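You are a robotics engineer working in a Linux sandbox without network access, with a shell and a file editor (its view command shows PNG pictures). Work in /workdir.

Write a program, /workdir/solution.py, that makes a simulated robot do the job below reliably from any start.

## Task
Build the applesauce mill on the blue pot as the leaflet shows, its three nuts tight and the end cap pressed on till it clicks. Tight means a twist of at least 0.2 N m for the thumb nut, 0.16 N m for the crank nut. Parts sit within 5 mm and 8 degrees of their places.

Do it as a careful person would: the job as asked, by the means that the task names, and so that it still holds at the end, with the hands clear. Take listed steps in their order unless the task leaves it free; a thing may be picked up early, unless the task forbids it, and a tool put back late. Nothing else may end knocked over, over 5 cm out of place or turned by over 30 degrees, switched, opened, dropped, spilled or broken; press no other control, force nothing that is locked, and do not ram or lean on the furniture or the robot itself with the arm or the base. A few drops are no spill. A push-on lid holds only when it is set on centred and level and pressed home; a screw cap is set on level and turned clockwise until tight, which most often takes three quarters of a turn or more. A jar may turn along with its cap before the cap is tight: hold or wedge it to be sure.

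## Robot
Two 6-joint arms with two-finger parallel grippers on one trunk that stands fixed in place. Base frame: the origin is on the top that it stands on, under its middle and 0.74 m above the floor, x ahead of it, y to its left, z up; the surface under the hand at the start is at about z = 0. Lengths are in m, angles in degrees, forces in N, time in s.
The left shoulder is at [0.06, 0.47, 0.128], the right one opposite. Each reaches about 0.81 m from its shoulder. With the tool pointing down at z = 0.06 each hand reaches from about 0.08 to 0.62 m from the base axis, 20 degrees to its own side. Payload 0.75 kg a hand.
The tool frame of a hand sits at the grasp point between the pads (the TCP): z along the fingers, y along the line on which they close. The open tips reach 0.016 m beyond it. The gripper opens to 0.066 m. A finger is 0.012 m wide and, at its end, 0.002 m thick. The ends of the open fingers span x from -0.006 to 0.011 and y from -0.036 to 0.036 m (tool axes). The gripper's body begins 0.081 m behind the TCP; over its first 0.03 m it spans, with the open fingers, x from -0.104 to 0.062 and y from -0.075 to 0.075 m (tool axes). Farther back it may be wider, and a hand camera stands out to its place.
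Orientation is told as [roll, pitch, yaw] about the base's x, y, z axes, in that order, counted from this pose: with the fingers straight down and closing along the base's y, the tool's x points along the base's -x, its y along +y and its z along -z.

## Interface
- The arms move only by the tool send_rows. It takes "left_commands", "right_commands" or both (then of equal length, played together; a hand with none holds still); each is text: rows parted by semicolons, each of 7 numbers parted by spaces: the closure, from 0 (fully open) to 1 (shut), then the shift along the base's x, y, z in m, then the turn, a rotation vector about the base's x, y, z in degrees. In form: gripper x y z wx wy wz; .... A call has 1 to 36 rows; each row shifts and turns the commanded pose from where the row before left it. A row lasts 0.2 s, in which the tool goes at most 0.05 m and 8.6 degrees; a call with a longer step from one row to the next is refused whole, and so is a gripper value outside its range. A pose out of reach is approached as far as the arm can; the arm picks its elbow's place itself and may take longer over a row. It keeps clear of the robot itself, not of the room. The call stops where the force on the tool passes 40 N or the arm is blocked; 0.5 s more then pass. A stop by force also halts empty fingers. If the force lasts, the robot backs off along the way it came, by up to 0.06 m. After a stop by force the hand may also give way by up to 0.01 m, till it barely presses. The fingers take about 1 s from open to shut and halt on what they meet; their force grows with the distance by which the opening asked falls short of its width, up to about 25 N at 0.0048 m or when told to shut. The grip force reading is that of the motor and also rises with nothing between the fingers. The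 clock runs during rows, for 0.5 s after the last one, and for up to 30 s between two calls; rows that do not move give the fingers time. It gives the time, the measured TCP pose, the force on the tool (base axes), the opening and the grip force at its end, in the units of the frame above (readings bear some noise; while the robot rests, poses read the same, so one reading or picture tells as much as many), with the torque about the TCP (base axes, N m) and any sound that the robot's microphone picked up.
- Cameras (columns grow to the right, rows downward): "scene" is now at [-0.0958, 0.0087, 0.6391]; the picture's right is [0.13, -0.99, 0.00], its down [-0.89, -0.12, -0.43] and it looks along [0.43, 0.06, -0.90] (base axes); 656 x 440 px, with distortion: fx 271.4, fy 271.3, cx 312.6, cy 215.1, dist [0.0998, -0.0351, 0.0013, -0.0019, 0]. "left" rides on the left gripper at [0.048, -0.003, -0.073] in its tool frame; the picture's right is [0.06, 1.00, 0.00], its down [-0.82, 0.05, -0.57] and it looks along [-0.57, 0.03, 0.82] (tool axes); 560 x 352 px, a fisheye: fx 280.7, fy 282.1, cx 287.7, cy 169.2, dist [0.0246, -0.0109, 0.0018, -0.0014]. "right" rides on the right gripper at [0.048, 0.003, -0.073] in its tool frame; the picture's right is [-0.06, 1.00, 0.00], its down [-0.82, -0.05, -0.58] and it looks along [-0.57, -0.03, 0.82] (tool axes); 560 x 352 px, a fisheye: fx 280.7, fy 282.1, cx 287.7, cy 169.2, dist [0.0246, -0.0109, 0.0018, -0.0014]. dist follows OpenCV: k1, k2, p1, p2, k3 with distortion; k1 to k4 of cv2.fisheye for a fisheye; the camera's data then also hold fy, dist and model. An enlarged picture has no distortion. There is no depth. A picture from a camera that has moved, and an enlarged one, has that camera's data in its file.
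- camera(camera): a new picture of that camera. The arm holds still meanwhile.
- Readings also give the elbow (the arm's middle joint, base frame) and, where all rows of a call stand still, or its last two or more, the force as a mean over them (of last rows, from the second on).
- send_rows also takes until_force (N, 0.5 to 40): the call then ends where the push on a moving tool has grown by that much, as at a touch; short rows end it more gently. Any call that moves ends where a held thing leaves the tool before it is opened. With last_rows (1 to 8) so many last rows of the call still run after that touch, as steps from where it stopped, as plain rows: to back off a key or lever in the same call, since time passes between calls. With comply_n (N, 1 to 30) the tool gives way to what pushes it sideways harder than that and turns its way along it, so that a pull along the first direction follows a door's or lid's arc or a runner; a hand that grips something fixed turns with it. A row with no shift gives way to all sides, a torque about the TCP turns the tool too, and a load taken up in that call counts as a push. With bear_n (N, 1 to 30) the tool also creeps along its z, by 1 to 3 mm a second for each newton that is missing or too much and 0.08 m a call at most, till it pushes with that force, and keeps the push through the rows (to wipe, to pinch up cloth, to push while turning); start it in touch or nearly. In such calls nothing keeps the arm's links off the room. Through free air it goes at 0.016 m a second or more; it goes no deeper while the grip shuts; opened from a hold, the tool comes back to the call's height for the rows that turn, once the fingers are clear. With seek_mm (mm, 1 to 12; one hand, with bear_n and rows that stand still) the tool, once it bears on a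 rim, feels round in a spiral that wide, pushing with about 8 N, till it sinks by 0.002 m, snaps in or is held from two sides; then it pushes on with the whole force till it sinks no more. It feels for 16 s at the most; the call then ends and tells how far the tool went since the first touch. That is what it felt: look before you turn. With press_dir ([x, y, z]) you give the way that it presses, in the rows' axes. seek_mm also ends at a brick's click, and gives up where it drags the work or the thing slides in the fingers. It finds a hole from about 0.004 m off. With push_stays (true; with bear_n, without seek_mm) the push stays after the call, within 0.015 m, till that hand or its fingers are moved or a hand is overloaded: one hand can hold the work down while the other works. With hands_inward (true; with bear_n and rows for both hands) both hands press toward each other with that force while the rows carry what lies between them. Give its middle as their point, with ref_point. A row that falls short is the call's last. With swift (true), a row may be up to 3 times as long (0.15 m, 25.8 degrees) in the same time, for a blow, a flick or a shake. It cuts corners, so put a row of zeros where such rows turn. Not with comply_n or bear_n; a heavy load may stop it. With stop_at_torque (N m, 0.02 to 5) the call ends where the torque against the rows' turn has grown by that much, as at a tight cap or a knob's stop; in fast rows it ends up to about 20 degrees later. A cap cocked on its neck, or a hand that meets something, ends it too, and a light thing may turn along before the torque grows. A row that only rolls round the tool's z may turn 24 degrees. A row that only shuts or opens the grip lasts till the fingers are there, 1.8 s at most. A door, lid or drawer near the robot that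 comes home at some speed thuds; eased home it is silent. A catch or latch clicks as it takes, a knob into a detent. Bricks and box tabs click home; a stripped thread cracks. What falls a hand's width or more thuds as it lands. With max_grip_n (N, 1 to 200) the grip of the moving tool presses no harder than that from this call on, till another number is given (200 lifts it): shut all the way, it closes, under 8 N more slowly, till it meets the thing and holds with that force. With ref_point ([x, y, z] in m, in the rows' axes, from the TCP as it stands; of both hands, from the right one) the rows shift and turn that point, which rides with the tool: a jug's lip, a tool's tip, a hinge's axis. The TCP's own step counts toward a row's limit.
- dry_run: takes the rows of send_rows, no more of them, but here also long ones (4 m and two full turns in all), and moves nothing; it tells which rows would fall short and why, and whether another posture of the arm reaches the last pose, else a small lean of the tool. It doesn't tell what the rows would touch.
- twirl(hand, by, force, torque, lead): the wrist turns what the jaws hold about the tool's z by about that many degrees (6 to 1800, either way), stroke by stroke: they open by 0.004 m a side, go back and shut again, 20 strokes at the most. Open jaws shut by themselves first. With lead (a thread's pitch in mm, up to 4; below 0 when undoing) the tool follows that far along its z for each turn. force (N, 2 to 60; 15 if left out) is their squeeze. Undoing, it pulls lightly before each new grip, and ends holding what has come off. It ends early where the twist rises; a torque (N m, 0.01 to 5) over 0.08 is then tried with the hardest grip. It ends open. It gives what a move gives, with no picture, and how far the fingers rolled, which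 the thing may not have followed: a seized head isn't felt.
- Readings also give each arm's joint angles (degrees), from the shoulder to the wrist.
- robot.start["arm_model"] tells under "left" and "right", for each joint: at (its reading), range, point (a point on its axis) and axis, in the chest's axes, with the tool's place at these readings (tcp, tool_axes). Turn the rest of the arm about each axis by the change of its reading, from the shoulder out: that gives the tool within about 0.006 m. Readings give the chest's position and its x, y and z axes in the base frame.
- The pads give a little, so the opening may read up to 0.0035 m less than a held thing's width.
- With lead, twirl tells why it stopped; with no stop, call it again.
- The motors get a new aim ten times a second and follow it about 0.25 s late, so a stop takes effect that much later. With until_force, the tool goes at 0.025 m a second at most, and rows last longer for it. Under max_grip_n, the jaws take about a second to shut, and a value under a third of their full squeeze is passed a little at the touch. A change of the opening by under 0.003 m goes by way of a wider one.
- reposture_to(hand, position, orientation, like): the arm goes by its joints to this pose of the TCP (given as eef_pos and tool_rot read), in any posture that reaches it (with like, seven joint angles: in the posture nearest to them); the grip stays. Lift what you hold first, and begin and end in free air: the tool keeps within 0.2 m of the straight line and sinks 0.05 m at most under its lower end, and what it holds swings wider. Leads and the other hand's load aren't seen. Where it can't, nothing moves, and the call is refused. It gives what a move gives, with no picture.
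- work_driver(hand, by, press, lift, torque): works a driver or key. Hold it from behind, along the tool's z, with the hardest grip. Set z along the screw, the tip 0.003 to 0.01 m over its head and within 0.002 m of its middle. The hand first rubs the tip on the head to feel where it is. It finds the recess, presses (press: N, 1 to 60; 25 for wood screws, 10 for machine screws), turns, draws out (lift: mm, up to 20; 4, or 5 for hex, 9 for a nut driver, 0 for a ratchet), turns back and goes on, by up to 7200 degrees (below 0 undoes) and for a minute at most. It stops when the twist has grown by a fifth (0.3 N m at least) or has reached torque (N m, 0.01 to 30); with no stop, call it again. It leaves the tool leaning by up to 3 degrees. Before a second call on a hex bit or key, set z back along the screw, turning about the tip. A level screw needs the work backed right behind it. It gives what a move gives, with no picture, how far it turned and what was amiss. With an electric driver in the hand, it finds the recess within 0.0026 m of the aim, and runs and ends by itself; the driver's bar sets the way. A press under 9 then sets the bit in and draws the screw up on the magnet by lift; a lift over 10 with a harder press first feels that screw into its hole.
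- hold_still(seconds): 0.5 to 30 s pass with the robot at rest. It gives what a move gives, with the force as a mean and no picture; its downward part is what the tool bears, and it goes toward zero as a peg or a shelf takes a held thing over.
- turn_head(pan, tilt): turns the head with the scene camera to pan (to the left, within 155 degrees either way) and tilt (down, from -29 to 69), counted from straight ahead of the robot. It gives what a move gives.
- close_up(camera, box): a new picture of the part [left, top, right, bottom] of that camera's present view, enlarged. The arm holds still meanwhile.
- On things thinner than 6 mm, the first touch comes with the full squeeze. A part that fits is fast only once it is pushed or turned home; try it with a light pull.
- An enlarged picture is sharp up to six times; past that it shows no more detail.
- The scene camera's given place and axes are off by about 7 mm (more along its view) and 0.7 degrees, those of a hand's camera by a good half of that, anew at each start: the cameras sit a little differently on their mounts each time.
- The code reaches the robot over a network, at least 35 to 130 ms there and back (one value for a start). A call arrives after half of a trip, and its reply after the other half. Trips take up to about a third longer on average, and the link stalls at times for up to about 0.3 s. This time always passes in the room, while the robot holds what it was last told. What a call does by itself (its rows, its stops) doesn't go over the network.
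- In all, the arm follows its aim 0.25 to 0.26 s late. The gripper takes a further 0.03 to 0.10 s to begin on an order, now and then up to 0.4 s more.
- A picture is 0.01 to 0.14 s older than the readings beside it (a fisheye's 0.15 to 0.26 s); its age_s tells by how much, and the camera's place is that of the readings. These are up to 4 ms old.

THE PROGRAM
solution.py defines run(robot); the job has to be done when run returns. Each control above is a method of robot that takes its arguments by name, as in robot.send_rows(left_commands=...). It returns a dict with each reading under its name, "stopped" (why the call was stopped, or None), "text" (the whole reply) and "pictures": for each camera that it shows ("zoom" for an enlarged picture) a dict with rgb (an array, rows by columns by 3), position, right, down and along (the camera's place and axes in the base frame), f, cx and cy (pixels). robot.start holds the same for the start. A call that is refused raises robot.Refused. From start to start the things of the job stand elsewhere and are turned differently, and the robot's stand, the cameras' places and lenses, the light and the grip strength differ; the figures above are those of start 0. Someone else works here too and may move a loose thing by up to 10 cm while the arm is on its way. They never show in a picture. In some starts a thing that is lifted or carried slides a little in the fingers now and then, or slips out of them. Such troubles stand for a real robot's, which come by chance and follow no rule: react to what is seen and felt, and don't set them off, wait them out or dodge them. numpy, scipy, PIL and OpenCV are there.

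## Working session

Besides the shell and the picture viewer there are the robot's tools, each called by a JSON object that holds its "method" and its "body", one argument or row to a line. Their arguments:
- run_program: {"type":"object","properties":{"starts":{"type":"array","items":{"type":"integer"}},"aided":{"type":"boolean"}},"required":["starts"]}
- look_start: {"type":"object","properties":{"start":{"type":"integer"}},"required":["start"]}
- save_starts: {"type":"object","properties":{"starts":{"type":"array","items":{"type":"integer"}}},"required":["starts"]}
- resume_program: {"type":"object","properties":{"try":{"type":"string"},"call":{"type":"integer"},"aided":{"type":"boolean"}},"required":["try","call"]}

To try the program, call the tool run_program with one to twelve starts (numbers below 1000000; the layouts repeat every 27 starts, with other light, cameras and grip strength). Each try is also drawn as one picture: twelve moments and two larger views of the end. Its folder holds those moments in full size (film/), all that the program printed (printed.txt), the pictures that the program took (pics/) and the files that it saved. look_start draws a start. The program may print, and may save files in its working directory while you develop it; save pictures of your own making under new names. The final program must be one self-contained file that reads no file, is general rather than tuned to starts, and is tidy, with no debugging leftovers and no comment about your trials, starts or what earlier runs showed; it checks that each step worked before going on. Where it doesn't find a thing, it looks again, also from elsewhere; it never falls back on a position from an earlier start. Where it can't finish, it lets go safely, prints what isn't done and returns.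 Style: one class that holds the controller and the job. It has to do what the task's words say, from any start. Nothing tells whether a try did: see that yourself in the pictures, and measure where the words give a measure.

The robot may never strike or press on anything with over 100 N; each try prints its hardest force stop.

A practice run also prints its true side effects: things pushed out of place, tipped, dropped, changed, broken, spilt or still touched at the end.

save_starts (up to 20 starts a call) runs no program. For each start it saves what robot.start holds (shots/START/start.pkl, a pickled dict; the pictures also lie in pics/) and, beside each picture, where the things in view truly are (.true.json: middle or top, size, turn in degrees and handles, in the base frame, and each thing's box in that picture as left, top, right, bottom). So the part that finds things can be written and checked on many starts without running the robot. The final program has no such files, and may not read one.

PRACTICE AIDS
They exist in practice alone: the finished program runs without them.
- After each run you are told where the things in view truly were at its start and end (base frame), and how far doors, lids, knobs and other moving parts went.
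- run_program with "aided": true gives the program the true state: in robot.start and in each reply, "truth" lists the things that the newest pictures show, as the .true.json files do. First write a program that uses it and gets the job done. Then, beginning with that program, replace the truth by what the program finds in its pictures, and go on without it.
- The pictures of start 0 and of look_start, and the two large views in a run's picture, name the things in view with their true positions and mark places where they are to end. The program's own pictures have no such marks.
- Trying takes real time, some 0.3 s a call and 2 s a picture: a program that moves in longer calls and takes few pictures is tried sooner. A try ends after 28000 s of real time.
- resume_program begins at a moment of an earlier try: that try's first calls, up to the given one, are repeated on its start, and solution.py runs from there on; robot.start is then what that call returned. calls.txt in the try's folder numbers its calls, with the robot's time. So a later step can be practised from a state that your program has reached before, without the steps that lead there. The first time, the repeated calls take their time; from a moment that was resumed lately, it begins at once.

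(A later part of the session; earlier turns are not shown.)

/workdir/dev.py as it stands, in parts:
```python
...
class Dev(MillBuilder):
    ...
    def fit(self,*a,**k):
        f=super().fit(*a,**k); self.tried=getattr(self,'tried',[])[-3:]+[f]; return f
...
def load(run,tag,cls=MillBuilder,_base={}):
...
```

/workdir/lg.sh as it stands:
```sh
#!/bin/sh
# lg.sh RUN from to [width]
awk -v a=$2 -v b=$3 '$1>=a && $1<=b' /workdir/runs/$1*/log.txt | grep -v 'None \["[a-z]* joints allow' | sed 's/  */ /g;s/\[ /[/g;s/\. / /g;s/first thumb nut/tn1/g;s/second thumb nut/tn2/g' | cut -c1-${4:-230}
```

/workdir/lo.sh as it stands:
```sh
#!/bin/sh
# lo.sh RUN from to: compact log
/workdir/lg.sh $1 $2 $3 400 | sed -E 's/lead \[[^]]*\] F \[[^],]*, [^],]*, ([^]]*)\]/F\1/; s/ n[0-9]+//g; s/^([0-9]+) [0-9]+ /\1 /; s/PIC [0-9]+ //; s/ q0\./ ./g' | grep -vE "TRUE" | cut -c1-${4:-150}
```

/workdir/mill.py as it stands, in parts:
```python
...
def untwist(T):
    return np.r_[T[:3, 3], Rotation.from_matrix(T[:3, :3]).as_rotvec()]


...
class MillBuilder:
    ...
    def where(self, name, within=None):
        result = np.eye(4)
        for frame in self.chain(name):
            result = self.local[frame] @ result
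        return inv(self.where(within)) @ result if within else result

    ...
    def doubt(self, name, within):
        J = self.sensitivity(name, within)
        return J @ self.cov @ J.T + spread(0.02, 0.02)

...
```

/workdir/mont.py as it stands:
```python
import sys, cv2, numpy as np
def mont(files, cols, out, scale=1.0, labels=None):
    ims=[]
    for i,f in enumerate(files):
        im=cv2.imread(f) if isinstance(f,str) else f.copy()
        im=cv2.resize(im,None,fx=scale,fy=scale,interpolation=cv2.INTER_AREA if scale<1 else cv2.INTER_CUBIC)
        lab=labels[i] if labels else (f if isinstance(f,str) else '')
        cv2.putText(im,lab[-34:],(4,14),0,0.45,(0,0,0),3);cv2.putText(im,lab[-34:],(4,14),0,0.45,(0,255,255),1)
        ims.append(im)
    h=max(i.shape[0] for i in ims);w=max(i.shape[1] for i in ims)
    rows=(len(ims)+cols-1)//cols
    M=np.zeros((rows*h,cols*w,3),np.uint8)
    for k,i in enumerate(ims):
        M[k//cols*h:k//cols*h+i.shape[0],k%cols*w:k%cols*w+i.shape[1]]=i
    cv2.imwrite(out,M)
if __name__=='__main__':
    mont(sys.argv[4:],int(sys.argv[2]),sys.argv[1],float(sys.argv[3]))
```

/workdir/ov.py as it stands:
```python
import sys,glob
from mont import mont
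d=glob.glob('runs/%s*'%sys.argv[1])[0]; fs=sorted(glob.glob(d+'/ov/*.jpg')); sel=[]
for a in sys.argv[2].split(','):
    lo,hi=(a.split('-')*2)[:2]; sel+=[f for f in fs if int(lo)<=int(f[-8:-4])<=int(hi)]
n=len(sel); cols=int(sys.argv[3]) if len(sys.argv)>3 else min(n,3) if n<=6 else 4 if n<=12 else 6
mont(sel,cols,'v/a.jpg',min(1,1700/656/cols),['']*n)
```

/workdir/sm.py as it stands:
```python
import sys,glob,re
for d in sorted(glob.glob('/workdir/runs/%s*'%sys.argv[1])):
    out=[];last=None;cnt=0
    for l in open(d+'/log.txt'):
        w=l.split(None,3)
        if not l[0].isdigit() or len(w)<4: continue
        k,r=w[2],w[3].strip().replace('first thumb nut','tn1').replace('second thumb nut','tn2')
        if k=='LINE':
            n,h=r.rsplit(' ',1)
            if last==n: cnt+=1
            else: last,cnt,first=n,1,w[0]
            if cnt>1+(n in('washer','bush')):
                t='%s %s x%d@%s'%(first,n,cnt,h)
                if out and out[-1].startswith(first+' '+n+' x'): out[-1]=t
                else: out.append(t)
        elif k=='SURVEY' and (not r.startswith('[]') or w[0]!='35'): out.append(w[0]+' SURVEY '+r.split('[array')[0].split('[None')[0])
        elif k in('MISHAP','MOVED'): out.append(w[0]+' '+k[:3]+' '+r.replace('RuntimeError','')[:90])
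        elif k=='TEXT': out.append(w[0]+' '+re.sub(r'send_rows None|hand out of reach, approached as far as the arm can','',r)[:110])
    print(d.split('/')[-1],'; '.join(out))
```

{"method": "run_program", "body": {
  "starts": [189,190,191,194,195,197,199,200,203,207,211,215],
  "aided": true
}}

```text
start 189: the program ran to its end; ended at 1648 s after 1132 calls; force stops 0; side effects: none; picture: runs/032_start189/film.png
truly, at the start (base frame, m): enamel pot middle [0.288, 0.088, 0.04], turned -85.0 degrees; pot collar middle [0.254, -0.149, 0.009], turned -99.0 degrees; mill bowl middle [0.393, 0.345, 0.051], turned -90.0 degrees; sieve disc middle [0.119, 0.228, 0.011], turned -102.0 degrees; spindle middle [0.499, -0.271, 0.06], turned -70.0 degrees; sweep paddle middle [0.22, -0.306, 0.02], turned 174.0 degrees; spring middle [0.376, -0.387, 0.012], turned -32.0 degrees; thrust washer middle [0.446, 0.136, 0.004], turned 20.0 degrees; bridge bar middle [0.404, -0.179, 0.005], turned -94.0 degrees; bearing bush middle [0.259, 0.26, 0.009], turned -37.0 degrees; crank middle [0.551, -0.185, 0.025], turned -1.0 degrees; wooden grip middle [0.097, -0.111, 0.016], turned -53.0 degrees; thumb nut middle [0.272, 0.418, 0.007], turned 120.0 degrees; thumb nut middle [0.449, 0.072, 0.007], turned 148.0 degrees; crank nut middle [0.444, -0.43, 0.008], turned 45.0 degrees; end cap middle [0.339, -0.321, 0.008], turned 94.0 degrees
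truly, at the end (base frame, m): enamel pot middle [0.289, 0.088, 0.04], turned -85.0 degrees; pot collar middle [0.29, 0.089, 0.083], turned -139.0 degrees; mill bowl middle [0.291, 0.089, 0.125], turned -90.0 degrees; sieve disc middle [0.29, 0.088, 0.089], turned -28.0 degrees; spindle middle [0.291, 0.09, 0.139], turned 80.0 degrees; sweep paddle middle [0.291, 0.089, 0.102], turned 80.0 degrees; spring middle [0.29, 0.089, 0.134], turned -177.0 degrees; thrust washer middle [0.29, 0.09, 0.149], turned 27.0 degrees; bridge bar middle [0.29, 0.09, 0.158], turned -89.0 degrees; bearing bush middle [0.291, 0.091, 0.163], turned 169.0 degrees; crank middle [0.293, 0.123, 0.195], turned 87.0 degrees; wooden grip middle [0.294, 0.153, 0.194], turned -25.0 degrees; thumb nut middle [0.29, 0.179, 0.17], turned 106.0 degrees; thumb nut middle [0.291, 0.0, 0.17], turned 173.0 degrees; crank nut middle [0.291, 0.092, 0.19], turned 179.0 degrees; end cap middle [0.294, 0.155, 0.218], turned -171.0 degrees
The mill is built.

start 190: the program ran to its end; ended at 1686 s after 1144 calls; force stops 0; side effects: none; picture: runs/032_start190/film.png
truly, at the start (base frame, m): enamel pot middle [0.291, 0.126, 0.04], turned -89.0 degrees; pot collar middle [0.272, -0.102, 0.009], turned -94.0 degrees; mill bowl middle [0.381, 0.364, 0.051], turned -90.0 degrees; sieve disc middle [0.227, 0.315, 0.011], turned -79.0 degrees; spindle middle [0.417, -0.282, 0.06], turned -100.0 degrees; sweep paddle middle [0.232, -0.271, 0.02], turned 121.0 degrees; spring middle [0.354, -0.226, 0.012], turned 2.0 degrees; thrust washer middle [0.101, 0.342, 0.004], turned -151.0 degrees; bridge bar middle [0.558, -0.174, 0.005], turned 0.0 degrees; bearing bush middle [0.191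, 0.402, 0.009], turned 162.0 degrees; crank middle [0.465, -0.109, 0.025], turned 0.0 degrees; wooden grip middle [0.047, -0.192, 0.016], turned 3.0 degrees; thumb nut middle [0.09, 0.147, 0.007], turned -8.0 degrees; thumb nut middle [0.414, 0.162, 0.007], turned 143.0 degrees; crank nut middle [0.434, -0.373, 0.008], turned -68.0 degrees; end cap middle [0.108, -0.077, 0.008], turned -160.0 degrees
truly, at the end (base frame, m): enamel pot middle [0.291, 0.126, 0.04], turned -89.0 degrees; pot collar middle [0.292, 0.124, 0.083], turned -34.0 degrees; mill bowl middle [0.294, 0.123, 0.125], turned -89.0 degrees; sieve disc middle [0.293, 0.121, 0.089], turned -53.0 degrees; spindle middle [0.294, 0.122, 0.139], turned -7.0 degrees; sweep paddle middle [0.293, 0.121, 0.102], turned -99.0 degrees; spring middle [0.294, 0.122, 0.134], turned 136.0 degrees; thrust washer middle [0.294, 0.122, 0.149], turned -94.0 degrees; bridge bar middle [0.293, 0.122, 0.158], turned 91.0 degrees; bearing bush middle [0.294, 0.123, 0.163], turned 37.0 degrees; crank middle [0.3, 0.155, 0.196], turned 80.0 degrees; wooden grip middle [0.278, 0.183, 0.175], turned 22.0 degrees; thumb nut middle [0.293, 0.213, 0.17], turned 83.0 degrees; thumb nut middle [0.295, 0.033, 0.17], turned -86.0 degrees; crank nut middle [0.294, 0.124, 0.19], turned 89.0 degrees; shipping label middle [0.283, 0.685, 0.075], turned -90.0 degrees
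Not done: press the cap on; leave the crank in line with the bar.

start 191: the program ran to its end; ended at 1536 s after 1073 calls; force stops 0; side effects: none; picture: runs/032_start191/film.png
truly, at the start (base frame, m): enamel pot middle [0.38, 0.096, 0.04], turned 178.0 degrees; pot collar middle [0.26, -0.112, 0.009], turned -92.0 degrees; mill bowl middle [0.366, 0.452, 0.051], turned -94.0 degrees; sieve disc middle [0.153, 0.111, 0.011], turned -131.0 degrees; spindle middle [0.442, -0.285, 0.06], turned -106.0 degrees; sweep paddle middle [0.151, -0.282, 0.02], turned 129.0 degrees; spring middle [0.616, -0.292, 0.012], turned -98.0 degrees; thrust washer middle [0.15, 0.261, 0.004], turned -175.0 degrees; bridge bar middle [0.403, -0.116, 0.005], turned -89.0 degrees; bearing bush middle [0.233, 0.439, 0.009], turned 28.0 degrees; crank middle [0.459, -0.072, 0.025], turned -92.0 degrees; wooden grip middle [0.464, -0.176, 0.016], turned 34.0 degrees; thumb nut middle [0.385, 0.302, 0.007], turned -40.0 degrees; thumb nut middle [0.217, 0.232, 0.007], turned -61.0 degrees; crank nut middle [0.62, -0.216, 0.008], turned -20.0 degrees; end cap middle [0.345, -0.307, 0.008], turned -105.0 degrees
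truly, at the end (base frame, m): enamel pot middle [0.38, 0.096, 0.04], turned 178.0 degrees; pot collar middle [0.379, 0.097, 0.083], turned -36.0 degrees; mill bowl middle [0.379, 0.099, 0.125], turned 179.0 degrees; sieve disc middle [0.381, 0.099, 0.089], turned -144.0 degrees; spindle middle [0.379, 0.1, 0.139], turned -90.0 degrees; sweep paddle middle [0.38, 0.099, 0.102], turned 179.0 degrees; thrust washer middle [0.379, 0.1, 0.149], turned 177.0 degrees; bridge bar middle [0.379, 0.099, 0.158], turned 0.0 degrees; bearing bush middle [0.378, 0.1, 0.163], turned 33.0 degrees; crank middle [0.345, 0.1, 0.195], turned -179.0 degrees; wooden grip middle [0.315, 0.1, 0.194], turned 84.0 degrees; thumb nut middle [0.469, 0.098, 0.17], turned -134.0 degrees; thumb nut middle [0.289, 0.1, 0.17], turned -98.0 degrees; crank nut middle [0.376, 0.1, 0.19], turned 37.0 degrees; end cap middle [0.314, 0.099, 0.218], turned 13.0 degrees; shipping label middle [0.333, 0.685, 0.075], turned -90.0 degrees
The mill is built.

start 194: the program ran to its end; ended at 1647 s after 1058 calls; force stops 0; side effects: none; picture: runs/032_start194/film.png
truly, at the start (base frame, m): enamel pot middle [0.3, 0.083, 0.04], turned -81.0 degrees; pot collar middle [0.33, -0.142, 0.009], turned -88.0 degrees; mill bowl middle [0.444, 0.359, 0.051], turned -91.0 degrees; sieve disc middle [0.28, 0.481, 0.011], turned -119.0 degrees; spindle middle [0.498, -0.325, 0.06], turned -90.0 degrees; sweep paddle middle [0.089, -0.194, 0.02], turned -81.0 degrees; spring middle [0.208, -0.203, 0.012], turned 125.0 degrees; thrust washer middle [0.072, 0.262, 0.004], turned 158.0 degrees; bridge bar middle [0.478, -0.157, 0.005], turned -93.0 degrees; bearing bush middle [0.144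, 0.161, 0.009], turned 136.0 degrees; crank middle [0.459, 0.043, 0.025], turned -175.0 degrees; wooden grip middle [0.68, -0.174, 0.016], turned -70.0 degrees; thumb nut middle [0.123, 0.293, 0.007], turned -131.0 degrees; thumb nut middle [0.258, 0.27, 0.007], turned 119.0 degrees; crank nut middle [0.621, -0.24, 0.008], turned 23.0 degrees; end cap middle [0.353, -0.281, 0.008], turned 65.0 degrees
truly, at the end (base frame, m): enamel pot middle [0.301, 0.083, 0.04], turned -81.0 degrees; pot collar middle [0.302, 0.082, 0.083], turned -39.0 degrees; mill bowl middle [0.303, 0.081, 0.125], turned -84.0 degrees; sieve disc middle [0.303, 0.079, 0.089], turned -121.0 degrees; spindle middle [0.303, 0.082, 0.139], turned -85.0 degrees; sweep paddle middle [0.303, 0.08, 0.102], turned -86.0 degrees; spring middle [0.304, 0.081, 0.134], turned 133.0 degrees; thrust washer middle [0.304, 0.082, 0.149], turned 178.0 degrees; bridge bar middle [0.302, 0.082, 0.158], turned -84.0 degrees; bearing bush middle [0.303, 0.083, 0.163], turned 110.0 degrees; crank middle [0.299, 0.116, 0.195], turned 96.0 degrees; wooden grip middle [0.296, 0.145, 0.194], turned 161.0 degrees; thumb nut middle [0.294, 0.171, 0.17], turned -65.0 degrees; thumb nut middle [0.312, -0.008, 0.17], turned 130.0 degrees; crank nut middle [0.303, 0.084, 0.19], turned 48.0 degrees; end cap middle [0.296, 0.147, 0.217], turned 144.0 degrees
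The mill is built.

start 195: the program ran to its end; ended at 1514 s after 986 calls; force stops 0; side effects: none; picture: runs/032_start195/film.png
truly, at the start (base frame, m): enamel pot middle [0.424, 0.185, 0.04], turned 72.0 degrees; pot collar middle [0.316, -0.045, 0.009], turned -90.0 degrees; mill bowl middle [0.481, 0.536, 0.051], turned 9.0 degrees; sieve disc middle [0.201, 0.505, 0.011], turned 20.0 degrees; spindle middle [0.499, -0.228, 0.06], turned -92.0 degrees; sweep paddle middle [0.157, -0.103, 0.02], turned -30.0 degrees; spring middle [0.61, -0.249, 0.012], turned -63.0 degrees; thrust washer middle [0.281, 0.204, 0.004], turned -87.0 degrees; bridge bar middle [0.455, -0.073, 0.005], turned -89.0 degrees; bearing bush middle [0.507, 0.397, 0.009], turned 108.0 degrees; crank middle [0.547, -0.13, 0.025], turned 2.0 degrees; wooden grip middle [0.402, -0.265, 0.016], turned -150.0 degrees; thumb nut middle [0.31, 0.578, 0.007], turned -171.0 degrees; thumb nut middle [0.275, 0.373, 0.007], turned -116.0 degrees; crank nut middle [0.613, -0.193, 0.008], turned 58.0 degrees; end cap middle [0.509, -0.022, 0.008], turned -105.0 degrees
truly, at the end (base frame, m): enamel pot middle [0.424, 0.185, 0.04], turned 72.0 degrees; pot collar middle [0.425, 0.184, 0.083], turned -37.0 degrees; mill bowl middle [0.423, 0.183, 0.125], turned 70.0 degrees; sieve disc middle [0.423, 0.181, 0.089], turned -2.0 degrees; spindle middle [0.423, 0.183, 0.139], turned -115.0 degrees; sweep paddle middle [0.423, 0.182, 0.102], turned -116.0 degrees; spring middle [0.423, 0.183, 0.134], turned -87.0 degrees; thrust washer middle [0.424, 0.183, 0.149], turned -120.0 degrees; bridge bar middle [0.424, 0.183, 0.158], turned -110.0 degrees; bearing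 bush middle [0.424, 0.184, 0.163], turned 61.0 degrees; crank middle [0.434, 0.215, 0.195], turned 72.0 degrees; wooden grip middle [0.443, 0.244, 0.193], turned -78.0 degrees; thumb nut middle [0.393, 0.098, 0.17], turned 60.0 degrees; thumb nut middle [0.454, 0.268, 0.17], turned -106.0 degrees; crank nut middle [0.424, 0.186, 0.19], turned -36.0 degrees; end cap middle [0.444, 0.245, 0.217], turned -45.0 degrees
The mill is built.

start 197: the program ran to its end; ended at 318 s after 222 calls; force stops 6, the hardest at 48 N; side effects: none; picture: runs/032_start197/film.png
truly, at the start (base frame, m): enamel pot middle [0.269, 0.067, 0.04], turned -96.0 degrees; pot collar middle [0.261, -0.166, 0.009], turned -90.0 degrees; mill bowl middle [0.389, 0.366, 0.051], turned -93.0 degrees; sieve disc middle [0.232, 0.269, 0.011], turned -89.0 degrees; spindle middle [0.435, -0.313, 0.06], turned -78.0 degrees; sweep paddle middle [0.223, -0.35, 0.02], turned 1.0 degrees; spring middle [0.36, -0.286, 0.012], turned -104.0 degrees; thrust washer middle [0.186, 0.402, 0.004], turned -138.0 degrees; bridge bar middle [0.446, -0.158, 0.005], turned -87.0 degrees; bearing bush middle [0.139, 0.325, 0.009], turned -178.0 degrees; crank middle [0.435, 0.029, 0.025], turned 77.0 degrees; wooden grip middle [0.639, -0.285, 0.016], turned -24.0 degrees; thumb nut middle [0.265, 0.449, 0.007], turned -100.0 degrees; thumb nut middle [0.271, 0.352, 0.007], turned -71.0 degrees; crank nut middle [0.516, -0.196, 0.008], turned -97.0 degrees; end cap middle [0.379, -0.21, 0.008], turned -15.0 degrees
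truly, at the end (base frame, m): enamel pot middle [0.269, 0.067, 0.04], turned -96.0 degrees; pot collar middle [0.269, 0.068, 0.083], turned -56.0 degrees; mill bowl middle [0.27, 0.067, 0.125], turned -151.0 degrees; sieve disc middle [0.254, 0.272, 0.011], turned -89.0 degrees; spindle middle [0.435, -0.313, 0.06], turned -78.0 degrees; sweep paddle middle [0.223, -0.35, 0.02], turned 1.0 degrees; spring middle [0.36, -0.286, 0.012], turned -104.0 degrees; thrust washer middle [0.186, 0.402, 0.004], turned -138.0 degrees; bridge bar middle [0.446, -0.158, 0.005], turned -87.0 degrees; bearing bush middle [0.139, 0.325, 0.009], turned -178.0 degrees; crank middle [0.447, 0.024, 0.025], turned 76.0 degrees; wooden grip middle [0.639, -0.285, 0.016], turned -24.0 degrees; thumb nut middle [0.265, 0.449, 0.007], turned -100.0 degrees; thumb nut middle [0.271, 0.352, 0.007], turned -71.0 degrees; crank nut middle [0.516, -0.196, 0.008], turned -97.0 degrees; end cap middle [0.379, -0.21, 0.008], turned -15.0 degrees
Not done: fit the sieve; fit the spindle; fit the paddle; fit the spring; fit the washer; fit the bar; fit the first thumb nut; tighten the first thumb nut; fit the second thumb nut; tighten the second thumb nut; line the bar up with the pot's handles; fit the bush; fit the crank; fit the crank nut; tighten the crank nut; line the crank up with the bar; fit the grip; fit the cap; press the cap on; leave the crank in line with the bar.

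start 199: the program ran to its end; ended at 1621 s after 1120 calls; force stops 0; side effects: none; picture: runs/032_start199/film.png
truly, at the start (base frame, m): enamel pot middle [0.344, 0.093, 0.04], turned 2.0 degrees; pot collar middle [0.151, -0.105, 0.009], turned -88.0 degrees; mill bowl middle [0.387, 0.317, 0.051], turned 96.0 degrees; sieve disc middle [0.122, 0.092, 0.011], turned -71.0 degrees; spindle middle [0.552, -0.27, 0.06], turned -117.0 degrees; sweep paddle middle [0.24, -0.329, 0.02], turned 18.0 degrees; spring middle [0.286, -0.188, 0.012], turned 54.0 degrees; thrust washer middle [0.237, 0.328, 0.004], turned -10.0 degrees; bridge bar middle [0.428, -0.194, 0.005], turned 176.0 degrees; bearing bush middle [0.132, 0.365, 0.009], turned -179.0 degrees; crank middle [0.315, -0.068, 0.025], turned 126.0 degrees; wooden grip middle [0.443, -0.392, 0.016], turned -86.0 degrees; thumb nut middle [0.033, 0.25, 0.007], turned 111.0 degrees; thumb nut middle [0.265, 0.231, 0.007], turned 119.0 degrees; crank nut middle [0.417, -0.31, 0.008], turned -1.0 degrees; end cap middle [0.024, -0.242, 0.008], turned 7.0 degrees
truly, at the end (base frame, m): enamel pot middle [0.344, 0.093, 0.04], turned 2.0 degrees; pot collar middle [0.346, 0.093, 0.083], turned -89.0 degrees; mill bowl middle [0.348, 0.093, 0.125], turned 2.0 degrees; sieve disc middle [0.349, 0.093, 0.089], turned -78.0 degrees; spindle middle [0.347, 0.093, 0.139], turned -2.0 degrees; sweep paddle middle [0.349, 0.093, 0.102], turned 176.0 degrees; spring middle [0.348, 0.093, 0.134], turned 173.0 degrees; thrust washer middle [0.347, 0.092, 0.149], turned 52.0 degrees; bridge bar middle [0.347, 0.093, 0.158], turned -178.0 degrees; bearing bush middle [0.346, 0.092,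 0.163], turned -166.0 degrees; crank middle [0.314, 0.091, 0.195], turned -178.0 degrees; wooden grip middle [0.285, 0.09, 0.194], turned -35.0 degrees; thumb nut middle [0.438, 0.096, 0.17], turned 83.0 degrees; thumb nut middle [0.258, 0.09, 0.17], turned -75.0 degrees; crank nut middle [0.345, 0.092, 0.19], turned -149.0 degrees; end cap middle [0.282, 0.089, 0.218], turned -8.0 degrees
The mill is built.

start 200: the program ran to its end; ended at 1692 s after 1129 calls; force stops 0; side effects: none; picture: runs/032_start200/film.png
truly, at the start (base frame, m): enamel pot middle [0.364, 0.126, 0.04], turned -89.0 degrees; pot collar middle [0.27, -0.112, 0.009], turned -91.0 degrees; mill bowl middle [0.428, 0.424, 0.051], turned -82.0 degrees; sieve disc middle [0.2, 0.371, 0.011], turned -161.0 degrees; spindle middle [0.538, -0.277, 0.06], turned -95.0 degrees; sweep paddle middle [0.159, -0.267, 0.02], turned -1.0 degrees; spring middle [0.2, -0.341, 0.012], turned 49.0 degrees; thrust washer middle [0.206, 0.126, 0.004], turned -3.0 degrees; bridge bar middle [0.443, -0.12, 0.005], turned -89.0 degrees; bearing bush middle [0.218, 0.532, 0.009], turned 138.0 degrees; crank middle [0.504, -0.015, 0.025], turned 67.0 degrees; wooden grip middle [0.563, -0.117, 0.016], turned 100.0 degrees; thumb nut middle [0.233, 0.196, 0.007], turned -116.0 degrees; thumb nut middle [0.428, 0.265, 0.007], turned 1.0 degrees; crank nut middle [0.508, 0.118, 0.008], turned -147.0 degrees; end cap middle [0.397, -0.256, 0.008], turned -53.0 degrees
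truly, at the end (base frame, m): enamel pot middle [0.364, 0.126, 0.04], turned -89.0 degrees; pot collar middle [0.365, 0.125, 0.083], turned -1.0 degrees; mill bowl middle [0.366, 0.123, 0.125], turned -96.0 degrees; sieve disc middle [0.365, 0.121, 0.089], turned -134.0 degrees; spindle middle [0.366, 0.123, 0.139], turned 87.0 degrees; sweep paddle middle [0.366, 0.122, 0.102], turned 85.0 degrees; spring middle [0.365, 0.122, 0.134], turned 153.0 degrees; thrust washer middle [0.366, 0.123, 0.149], turned -134.0 degrees; bridge bar middle [0.366, 0.122, 0.158], turned 84.0 degrees; bearing bush middle [0.366, 0.123, 0.163], turned 96.0 degrees; crank middle [0.368, 0.155, 0.196], turned 87.0 degrees; wooden grip middle [0.369, 0.185, 0.195], turned 118.0 degrees; thumb nut middle [0.357, 0.033, 0.17], turned 14.0 degrees; thumb nut middle [0.375, 0.213, 0.17], turned -52.0 degrees; crank nut middle [0.366, 0.124, 0.19], turned 10.0 degrees; end cap middle [0.37, 0.186, 0.219], turned 25.0 degrees
The mill is built.

start 203: the program ran to its end; ended at 1584 s after 1119 calls; force stops 0; side effects: none; picture: runs/032_start203/film.png
truly, at the start (base frame, m): enamel pot middle [0.348, 0.075, 0.04], turned -90.0 degrees; pot collar middle [0.324, -0.134, 0.009], turned -88.0 degrees; mill bowl middle [0.401, 0.381, 0.051], turned -86.0 degrees; sieve disc middle [0.197, 0.19, 0.011], turned -76.0 degrees; spindle middle [0.374, -0.288, 0.06], turned -90.0 degrees; sweep paddle middle [0.145, -0.287, 0.02], turned -176.0 degrees; spring middle [0.476, -0.35, 0.012], turned 16.0 degrees; thrust washer middle [0.097, 0.366, 0.004], turned 161.0 degrees; bridge bar middle [0.452, -0.166, 0.005], turned -94.0 degrees; bearing bush middle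 [0.261, 0.37, 0.009], turned -97.0 degrees; crank middle [0.511, -0.094, 0.025], turned -95.0 degrees; wooden grip middle [0.541, -0.323, 0.016], turned 140.0 degrees; thumb nut middle [0.252, 0.309, 0.007], turned -20.0 degrees; thumb nut middle [0.368, 0.241, 0.007], turned 163.0 degrees; crank nut middle [0.577, -0.192, 0.008], turned 62.0 degrees; end cap middle [0.43, -0.33, 0.008], turned -66.0 degrees
truly, at the end (base frame, m): enamel pot middle [0.348, 0.075, 0.04], turned -90.0 degrees; pot collar middle [0.35, 0.075, 0.083], turned -18.0 degrees; mill bowl middle [0.351, 0.074, 0.125], turned -88.0 degrees; sieve disc middle [0.351, 0.073, 0.089], turned 12.0 degrees; sweep paddle middle [0.351, 0.073, 0.102], turned 91.0 degrees; spring middle [0.351, 0.074, 0.134], turned 27.0 degrees; bridge bar middle [0.351, 0.074, 0.158], turned 92.0 degrees; bearing bush middle [0.351, 0.074, 0.163], turned -120.0 degrees; crank middle [0.349, 0.106, 0.196], turned 92.0 degrees; wooden grip middle [0.348, 0.137, 0.195], turned 156.0 degrees; thumb nut middle [0.354, -0.016, 0.17], turned 55.0 degrees; thumb nut middle [0.349, 0.164, 0.17], turned 89.0 degrees; crank nut middle [0.351, 0.076, 0.19], turned -7.0 degrees; end cap middle [0.347, 0.138, 0.218], turned 57.0 degrees; shipping label middle [0.333, 0.635, 0.075], turned -90.0 degrees; red pop mould middle [0.278, -0.566, 0.032], turned -86.0 degrees
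The mill is built.

start 207: the program ran to its end; ended at 1537 s after 1031 calls; force stops 0; side effects: none; picture: runs/032_start207/film.png
truly, at the start (base frame, m): enamel pot middle [0.348, 0.163, 0.04], turned -90.0 degrees; pot collar middle [0.277, -0.089, 0.009], turned -88.0 degrees; mill bowl middle [0.443, 0.395, 0.051], turned -90.0 degrees; sieve disc middle [0.139, 0.185, 0.011], turned 16.0 degrees; spindle middle [0.466, -0.288, 0.06], turned -81.0 degrees; sweep paddle middle [0.265, -0.256, 0.02], turned -99.0 degrees; spring middle [0.397, -0.289, 0.012], turned 31.0 degrees; thrust washer middle [0.4, 0.537, 0.004], turned -141.0 degrees; bridge bar middle [0.403, -0.064, 0.005], turned -89.0 degrees; bearing bush middle [0.208, 0.277, 0.009], turned -57.0 degrees; crank middle [0.489, -0.081, 0.025], turned 85.0 degrees; wooden grip middle [0.537, -0.151, 0.016], turned -92.0 degrees; thumb nut middle [0.22, 0.454, 0.007], turned 62.0 degrees; thumb nut middle [0.468, 0.191, 0.007], turned -43.0 degrees; crank nut middle [0.485, 0.056, 0.008], turned -133.0 degrees; end cap middle [0.464, -0.185, 0.008], turned -100.0 degrees
truly, at the end (base frame, m): enamel pot middle [0.349, 0.163, 0.04], turned -90.0 degrees; pot collar middle [0.349, 0.162, 0.083], turned -24.0 degrees; mill bowl middle [0.351, 0.162, 0.125], turned -91.0 degrees; sieve disc middle [0.351, 0.161, 0.089], turned 92.0 degrees; spindle middle [0.351, 0.163, 0.139], turned -6.0 degrees; sweep paddle middle [0.351, 0.161, 0.102], turned -97.0 degrees; spring middle [0.352, 0.162, 0.134], turned -167.0 degrees; thrust washer middle [0.351, 0.163, 0.149], turned 12.0 degrees; bridge bar middle [0.351, 0.163, 0.158], turned -91.0 degrees; bearing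 bush middle [0.351, 0.163, 0.163], turned -12.0 degrees; crank middle [0.35, 0.196, 0.195], turned 91.0 degrees; wooden grip middle [0.349, 0.226, 0.194], turned -13.0 degrees; thumb nut middle [0.352, 0.252, 0.17], turned 62.0 degrees; thumb nut middle [0.349, 0.072, 0.17], turned 87.0 degrees; crank nut middle [0.351, 0.165, 0.19], turned 104.0 degrees; end cap middle [0.349, 0.228, 0.217], turned -26.0 degrees
The mill is built.

start 211: the program ran to its end; ended at 633 s after 447 calls; force stops 0; side effects: none; picture: runs/032_start211/film.png
truly, at the start (base frame, m): enamel pot middle [0.338, 0.159, 0.04], turned -96.0 degrees; pot collar middle [0.313, -0.082, 0.009], turned -95.0 degrees; mill bowl middle [0.421, 0.418, 0.051], turned -94.0 degrees; sieve disc middle [0.264, 0.392, 0.011], turned 89.0 degrees; spindle middle [0.488, -0.323, 0.06], turned -98.0 degrees; sweep paddle middle [0.345, -0.282, 0.02], turned -115.0 degrees; spring middle [0.497, -0.175, 0.012], turned 22.0 degrees; thrust washer middle [0.192, 0.51, 0.004], turned 32.0 degrees; bridge bar middle [0.442, -0.11, 0.005], turned -89.0 degrees; bearing bush middle [0.283, 0.52, 0.009], turned -163.0 degrees; crank middle [0.487, 0.23, 0.025], turned -49.0 degrees; wooden grip middle [0.217, -0.22, 0.016], turned -134.0 degrees; thumb nut middle [0.035, 0.327, 0.007], turned -96.0 degrees; thumb nut middle [0.193, 0.296, 0.007], turned 146.0 degrees; crank nut middle [0.567, -0.258, 0.008], turned 55.0 degrees; end cap middle [0.451, 0.042, 0.008], turned -92.0 degrees
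truly, at the end (base frame, m): enamel pot middle [0.259, 0.12, 0.04], turned -96.0 degrees; pot collar middle [0.215, -0.015, 0.046], turned -65.0 degrees; mill bowl middle [0.421, 0.418, 0.051], turned -94.0 degrees; sieve disc middle [0.264, 0.392, 0.011], turned 89.0 degrees; spindle middle [0.488, -0.323, 0.06], turned -98.0 degrees; sweep paddle middle [0.345, -0.282, 0.02], turned -115.0 degrees; spring middle [0.497, -0.175, 0.012], turned 22.0 degrees; thrust washer middle [0.192, 0.51, 0.004], turned 32.0 degrees; bridge bar middle [0.442, -0.11, 0.005], turned -89.0 degrees; bearing bush middle [0.283, 0.52, 0.009], turned -163.0 degrees; crank middle [0.487, 0.23, 0.025], turned -49.0 degrees; wooden grip middle [0.217, -0.22, 0.016], turned -134.0 degrees; thumb nut middle [0.035, 0.327, 0.007], turned -96.0 degrees; thumb nut middle [0.193, 0.296, 0.007], turned 146.0 degrees; crank nut middle [0.567, -0.258, 0.008], turned 55.0 degrees; end cap middle [0.451, 0.042, 0.008], turned -92.0 degrees
Not done: fit the collar; make room round the pot; fit the bowl; fit the sieve; fit the spindle; fit the paddle; fit the spring; fit the washer; fit the bar; fit the first thumb nut; tighten the first thumb nut; fit the second thumb nut; tighten the second thumb nut; line the bar up with the pot's handles; fit the bush; fit the crank; fit the crank nut; tighten the crank nut; line the crank up with the bar; fit the grip; fit the cap; press the cap on; leave the crank in line with the bar.

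start 215: the program ran to its end; ended at 1622 s after 1090 calls; force stops 0; side effects: none; picture: runs/032_start215/film.png
truly, at the start (base frame, m): enamel pot middle [0.38, 0.069, 0.04], turned 20.0 degrees; pot collar middle [0.227, -0.148, 0.009], turned -91.0 degrees; mill bowl middle [0.434, 0.365, 0.051], turned -88.0 degrees; sieve disc middle [0.127, 0.254, 0.011], turned 82.0 degrees; spindle middle [0.391, -0.319, 0.06], turned -61.0 degrees; sweep paddle middle [0.256, -0.321, 0.02], turned -101.0 degrees; spring middle [0.495, -0.325, 0.012], turned 80.0 degrees; thrust washer middle [0.396, 0.214, 0.004], turned 138.0 degrees; bridge bar middle [0.446, -0.16, 0.005], turned -90.0 degrees; bearing bush middle [0.165, 0.111, 0.009], turned -89.0 degrees; crank middle [0.506, -0.123, 0.025], turned -88.0 degrees; wooden grip middle [0.498, -0.202, 0.016], turned 81.0 degrees; thumb nut middle [0.238, 0.38, 0.007], turned -92.0 degrees; thumb nut middle [0.289, 0.379, 0.007], turned 20.0 degrees; crank nut middle [0.511, -0.253, 0.008], turned -127.0 degrees; end cap middle [0.491, -0.43, 0.008], turned 113.0 degrees
truly, at the end (base frame, m): enamel pot middle [0.38, 0.069, 0.04], turned 20.0 degrees; pot collar middle [0.382, 0.07, 0.083], turned 164.0 degrees; mill bowl middle [0.383, 0.068, 0.125], turned -160.0 degrees; sieve disc middle [0.385, 0.069, 0.089], turned 92.0 degrees; spindle middle [0.383, 0.068, 0.139], turned 18.0 degrees; sweep paddle middle [0.384, 0.069, 0.102], turned 18.0 degrees; spring middle [0.383, 0.069, 0.134], turned -166.0 degrees; thrust washer middle [0.383, 0.068, 0.149], turned -164.0 degrees; bridge bar middle [0.383, 0.068, 0.158], turned 20.0 degrees; bearing bush middle [0.382, 0.068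, 0.164], turned -36.0 degrees; crank middle [0.351, 0.058, 0.195], turned -161.0 degrees; wooden grip middle [0.322, 0.048, 0.193], turned 153.0 degrees; thumb nut middle [0.299, 0.038, 0.17], turned -152.0 degrees; thumb nut middle [0.468, 0.099, 0.17], turned -64.0 degrees; crank nut middle [0.38, 0.068, 0.19], turned -116.0 degrees; end cap middle [0.321, 0.047, 0.217], turned 162.0 degrees
The mill is built.
```

```bash
cd /workdir; python3 sm.py 032 | cut -c1-900
```

```text
032_start189 156 MOV paddle [0.22, -0.306, 0.02] [0.229, -0.256, 0.02] 0; 157 MIS ('the paddle is not where it was'); 704 bush x9@9.7; 1126  ['heard: snap']
032_start190 44 SURVEY [] ; 249 MOV spring [0.354, -0.226, 0.012] [0.391, -0.19, 0.012] 0; 250 MIS ('the spring is not where it was'); 701 bush x3@8.0; 1036  ['heard: thud']; 1062 MIS ('the cap does not click'); 1077 MIS ('the cap is not between the fingers'); 1092 MIS ('the cap is not between the fingers'); 1106 MIS ('the cap is not between the fingers'); 1121 MIS ('the cap is not between the fingers'); 1135 MIS ('the cap is not between the fingers')
032_start191 379 tn1 x2@11.5; 1067  ['heard: snap']
032_start194 1037  ['heard: snap']
032_start195 915 grip x2@41.4; 946 MOV cap [0.509, -0.022, 0.008] [0.504, -0.017, 0.008] 0; 980  ['heard: snap']
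032_start197 77 MOV crank [0.435, 0.029, 0.025] [0.447, 0.024, 0.025] 0; 78 MIS ('the crank is not in the fingers'); 97 MOV bowl [0.389, 0.366, 0.051] [0.394, 0.357, 0.051] 1; 126 send_rows stopped in row 4 (left hand): the force on the tool passed its limit at 45 N (the readings are from ; 126 MIS ('the left arm was stopped: stopped in row 4 (left hand): the force on the tool passed its; 127 hold_still None ['stops so far: 1, the hardest at 45 N']; 128  ['stops so far: 1, the hardest at 45 N']; 129 reposture_to None ['stops so far: 1, the hardest at 45 N']; 130  ['stops so far: 1, the hardest at 45 N']; 131  ['stops so far: 1, the hardest at 45 N']; 132 reposture_to None ['stops so far: 1, the hardest at 45 N']; 133  ['stops so far: 1, the hardest at 45 N']; 134 reposture_to None ['stops so far: 1, the hardest at 45 N']; 137  ['stops so far: 1, the hardest at 45 N']; 139  ['stops so far
032_start199 378 MIS ('the tn1 is not where it was'); 691 bush x5@10.0; 1114  ['heard: snap']
032_start200 263 MIS ('the spring is not where it was'); 389 bar x3@11.5; 715  ["left : row 4 (row 4: the arm would meet the robot's body; short by 0.013 m and 0.0 degrees)"]; 729 bush x4@10.2; 1123  ['heard: snap']
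032_start203 50 SURVEY [] ; 64 collar x2@4.4; 707 bush x5@8.3; 1096 cap x2@10.8; 1112  ['heard: snap']; 1115  ['heard: pop']; 1116  ['heard: snap']
032_start207 46 SURVEY [] ; 253 MIS ('the spring is not where it was'); 668 bush x3@9.6; 1025  ['heard: snap']; 1027  ['heard: pop']; 1028  ['heard: snap']
032_start211 36 SURVEY [] ; 37 MOV pot [0.338, 0.159, 0.04] [0.259, 0.12, 0.04] 0; 52 MIS ('the pot is not where it should be'); 62 MOV collar [0.205, -0.034, 0.042] [0.215, -0.015, 0.046] 32; 135 MIS ('the collar is nowhere to be seen'); 211 MIS ('the collar is nowhere to be seen'); 287 MIS ('the collar is nowhere to be seen'); 365 MIS ('the collar is nowhere to be seen'); 438 MIS ('the collar is nowhere to be seen')
032_start215 38 MOV collar [0.227, -0.148, 0.009] [0.187, -0.201, 0.009] 0; 39 MIS ('the collar is not where it was'); 360 bar x2@11.7; 672 bush x3@9.2; 736 crank x2@22.6; 1084  ['heard: snap']
```

```bash
cd /workdir && ./lo.sh 032_start197 1 126 150 | grep -v CLAIM | grep -vE "^(1|2|3)[0-9] scene" | head -90
```

```text
3 mv l 16 err [-0.3 -1.2 -0.1] F6.4 op 0.066
5 left left .48 s1.3
7 mv r 21 err [0.4 0.8 0.8] F7.0 op 0.066
9 right right .91 s1.2
35 SURVEY [] [array([0.5 , -0.61]), array([0.5 , 0.11])] wall 101
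35 SAVE before collar wall 101
35 PICK collar right tilt 0
36 mv r 24 err [3.1 0.5 0.3] F3.6 op 0.066
37 right collar .84 s2.4
38 mv r 4 err [-2.4 -1.3 -0.6] F4.9 op 0.043
39 right collar .83 s1.4
40 mv r 1 err [-1.3 0.3 -0.5] F3.6 op 0.043
41 mv r 2 err [-3 -1.5 -2.8] F3.9 op 0.043
42 mv r 1 err [-0.2 -0.3 -1 ] F1.5 op 0.043
44 mv r 4 err [-0.5 -2.2 -4.7] F-8.2 op 0.0281
45 right collar .81 s0.5
45 HELD collar [0.6 0.06 -0.72 0.12 -0.01 0.12] 0.0281
45 SAVE held collar wall 119
46 mv r 11 err [-1.5 -0.5 -1.4] F-4.7 op 0.0281 off [-36 -19.6 34.8 -0 -0.1 -0.1]
47 right pot .89 s0.9; collar .81 s0.6
47 off [-33.22 -22.33 35.39 -0.06 -0.18 -0.22]
48 mv r 5 err [-1.2 0.2 0.3] F-5.9 op 0.0274 off [-0.7 1.2 22.3 -0 0.1 0.2]
49 scene pot .73 s0.9; collar .65 s3.1
49 off [0.22 -1.82 22.3 0.06 -0.11 -0.15]
50 right pot .59 s5.2; collar* .80 s0.8
50 off [0.92 -6.11 19.63 0.88 -0.25 -0.81]
50 LINE collar 6
51 mv r 1 err [0.8 -0.4 -0.4] F-6.3 op 0.0274 off [0.3 -0.8 15.4 0.3 0.1 -0.1]
52 mv r 1 err [-0.8 -0.9 -1.7] F3.5 op 0.0274 off [-1.3 -0.1 10.9 -0.2 0.4 0.2]
53 mv r 1 err [0.9 -1.1 0.3] F1.2 op 0.0274 off [0 -1.6 11.4 -0.5 0.1 -0 ]
54 mv r 1 err [0.7 1 -1.3] F2.8 op 0.0274 off [1.4 0.4 8.6 -0.2 -0.3 0.1]
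55 mv r 1 err [-1.1 0.8 -0.2] F-2.5 op 0.0274 off [-0.4 1.5 8.2 0.2 0.1 0.1]
56 mv r 1 err [-0.2 0.5 0.5] F-1.1 op 0.0274 off [0 0.2 8.5 -0 -0 -0.3]
57 mv r 2 err [-0.3 0.9 3.8] F2.7 op 0.0274 off [0.5 1 7.5 0.2 -0.2 0.1]
58 mv r 2 err [0.1 0.4 2.9] F3.9 op 0.0274 off [0.4 0.4 3.5 0.1 -0.1 0.1]
59 mv r 2 err [1 0.5 3.2] F3.6 op 0.0274 off [1.3 -0.2 0.5 0.1 -0.3 0 ]
60 right pot .82 s4.0; collar .80 s1.5
60 off [-0.12 0.32 0.39 0.62 -0.57 -0.6 ]
62 mv r 4 err [-0.1 -0.5 -1.1] F-6.7 op 0.0422 off [-0.1 0.3 0.4 0.6 -0.6 -0.6]
63 right pot .91 s1.5; collar .85 s2.3
63 off [-0.07 0.64 -1.9 0.67 -0.44 -0.66]
64 mv r 24 err [0.1 0.4 0.3] F5.3 op 0.0422 off [-0.1 0.6 -1.9 0.7 -0.4 -0.7]
66 scene pot .81 s2.2; collar* .91 s1.0
66 off [0.01 2.07 -0.78 -0.21 -0.1 -0.54]
66 PICK crank left tilt 0
67 mv l 18 err [0.2 0.3 0 ] F-0.8 op 0.066
68 left crank .80 s3.1
69 mv l 4 err [2.7 -2.1 -0.1] F2.2 op 0.03
70 REFIND crank [-0 0 -0.] 1.6s
70 left crank .74 s0.9
71 mv l 1 err [-1.7 0 -10.5] F0.6 op 0.03
72 mv l 2 err [-0.1 -0.5 2.2] F-5.7 op 0.03
73 mv l 2 err [-0 0.2 0.8] F4.3 op 0.03
74 mv l 1 err [0.2 -0 2.1] F0.6 op 0.0301
75 mv l 1 err [0.2 -0.1 2 ] F2.2 op 0.0301
76 mv l 1 err [0.4 -0.2 1.9] F4.3 op 0.0301
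77 MOVED crank [0.435, 0.029, 0.025] [0.447, 0.024, 0.025] 0
78 mv l 4 err [0.8 -0.9 3.7] F-1.3 op 0.0
78 MISHAP RuntimeError('the crank is not in the fingers')
78 SAVE mishap 78 wall 179
82 mv l 18 err [-1.5 -2.5 -0.7] F5.3 op 0.012
86 scene 
87 scene pot .83 s1.5; collar .87 s0.8
87 SAVE before bowl wall 192
87 PICK bowl left tilt 21
88 mv l 4 err [-0.8 0.8 -1.5] F4.6 op 0.0655
89 left tn2! .15 s2.5; bowl* .79 s3.8
90 mv l 5 err [0.1 -0.5 1 ] F6.5 op 0.0265
91 left bowl .78 s1.6
92 mv l 1 err [-0.3 -0.1 0.3] F4.7 op 0.0265
93 mv l 4 err [-0.1 -0.1 -0.8] F5.2 op 0.0265
94 mv l 1 err [-0.7 -0.4 -2.1] F3.7 op 0.0265
95 mv l 1 err [-1 -0.1 -1.2] F-5.4 op 0.0265
96 mv l 1 err [-0.6 -0.6 -0.7] F-4.3 op 0.0265
97 MOVED bowl [0.389, 0.366, 0.051] [0.394, 0.357, 0.051] 1
98 mv l 4 err [-0.6 0.4 -2.8] F-11.2 op 0.003
99 left bowl* .52 s5.0
99 HELD bowl [1.02 -5.95 7.12 -0.3 -0.05 3.99] 0.003
99 SAVE held bowl wall 209
100 mv l 15 err [0.1 -0.3 -2.5] F-3.0 op 0.003 off [9.7 6.9 45.3 -0.2 0.1 0 ]
101 left collar .89 s9.1; pot .72 s2.3; bowl .50 s0.7
101 off [-4 14.45 43.77 -0.2 0.86 -0.91]
102 mv l 2 err [0.7 0.3 -2.8] F-0.8 op 0.003 off [-0.9 -0.9 30.5 -0.5 0.3 -0.3]
103 scene collar .93 s1.2; pot .84 s1.0; bowl* .82 s2.3
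103 off [-5.51 -2.61 34.34 -2.06 1.94 1.53]
104 left collar .83 s3.3; pot .81 s2.9; bowl* .72 s3.7
104 off [-5.22 -2.94 34.89 -2.1 2.48 0.52]
104 LINE bowl 18
105 mv l 2 err [-1 0.2 0.7] F0.8 op 0.003 off [0.8 -0.3 29 0 -0.2 0.3]
106 mv l 1 err [-0.8 0.4 2.4] F1.6 op 0.003 off [0.6 -0.3 27.8 0.4 -0.1 0.1]
```

```bash
cd /workdir && python3 ov.py 032_start197 5,9,70,99 4; grep -h -E " PIC [0-9]+ (left  left|right right)" runs/0[23]*/log.txt | awk '{print $7}' | sort | uniq -c | tr '\n' ' '
```

```text
      1 q0.48       2 q0.87       1 q0.89       1 q0.90       1 q0.91       3 q0.92       5 q0.93       5 q0.94       9 q0.95      15 q0.96       9 q0.97       9 q0.98       3 q0.99 
```

View /workdir/v/a.jpg

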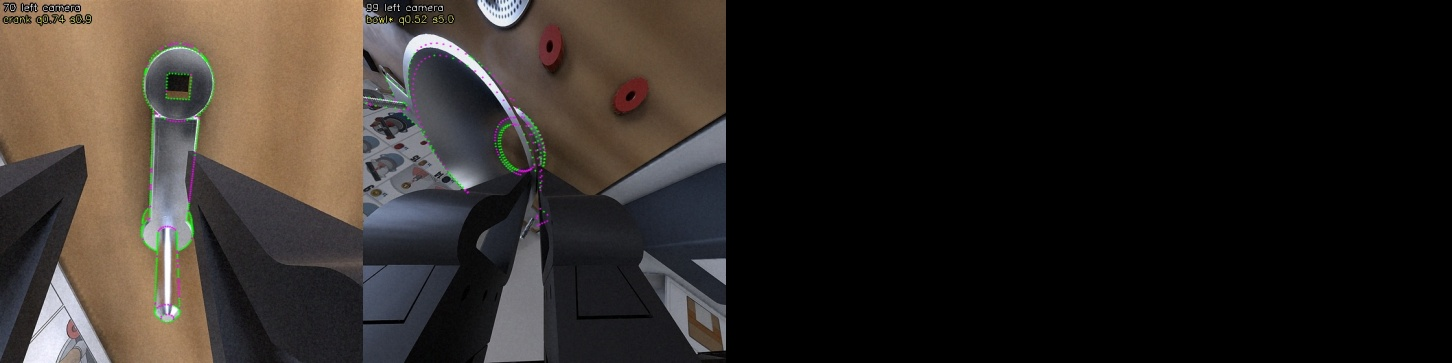

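```bash
cd /workdir && ls runs/032_start197/ov | head -3; cat > t_a.py <<'E'
from dev import *
import glob
m=load('032_start197',2); c='left camera'
for i in range(6):
    f=m.fit(m.pic,'left',m.where('left',c),m.doubt('left',c)); print(f['quality'],f['surprise'],untwist(inv(m.where('left',c))@f['pose'])[:3]*1e3)
out=[]
for d in sorted(glob.glob('runs/0[23]*/st/before_collar.pkl')):
    m=load(d.split('/')[1],'before_collar')
    for h in m.HANDS: out.append((m.local[h+' camera']-m.given_mount[h])[:3,3]*1e3)
out=np.unique(np.round(out),axis=0); print(out.std(0),abs(out).max(0))
E
OMP_NUM_THREADS=1 python3 t_a.py; python3 ov.py 032_start197 1-7 2
```

```text
0002.jpg
0006.jpg
0010.jpg
0.48006952 1.2888705017038256 [-1.08 -0.52 -2.74]
0.4854913 1.3153713847947839 [-1.04 -0.58 -2.88]
0.45938846 1.2539489832820065 [-2.4   0.41  0.14]
0.48388952 1.2657146671523116 [-1.21 -0.39 -2.36]
0.4767921 1.2772010409138654 [-1.11 -0.49 -2.65]
0.48241073 1.3378614502657296 [-0.95 -0.65 -3.1 ]
[3.34 2.72 3.08] [8. 8. 9.]
```

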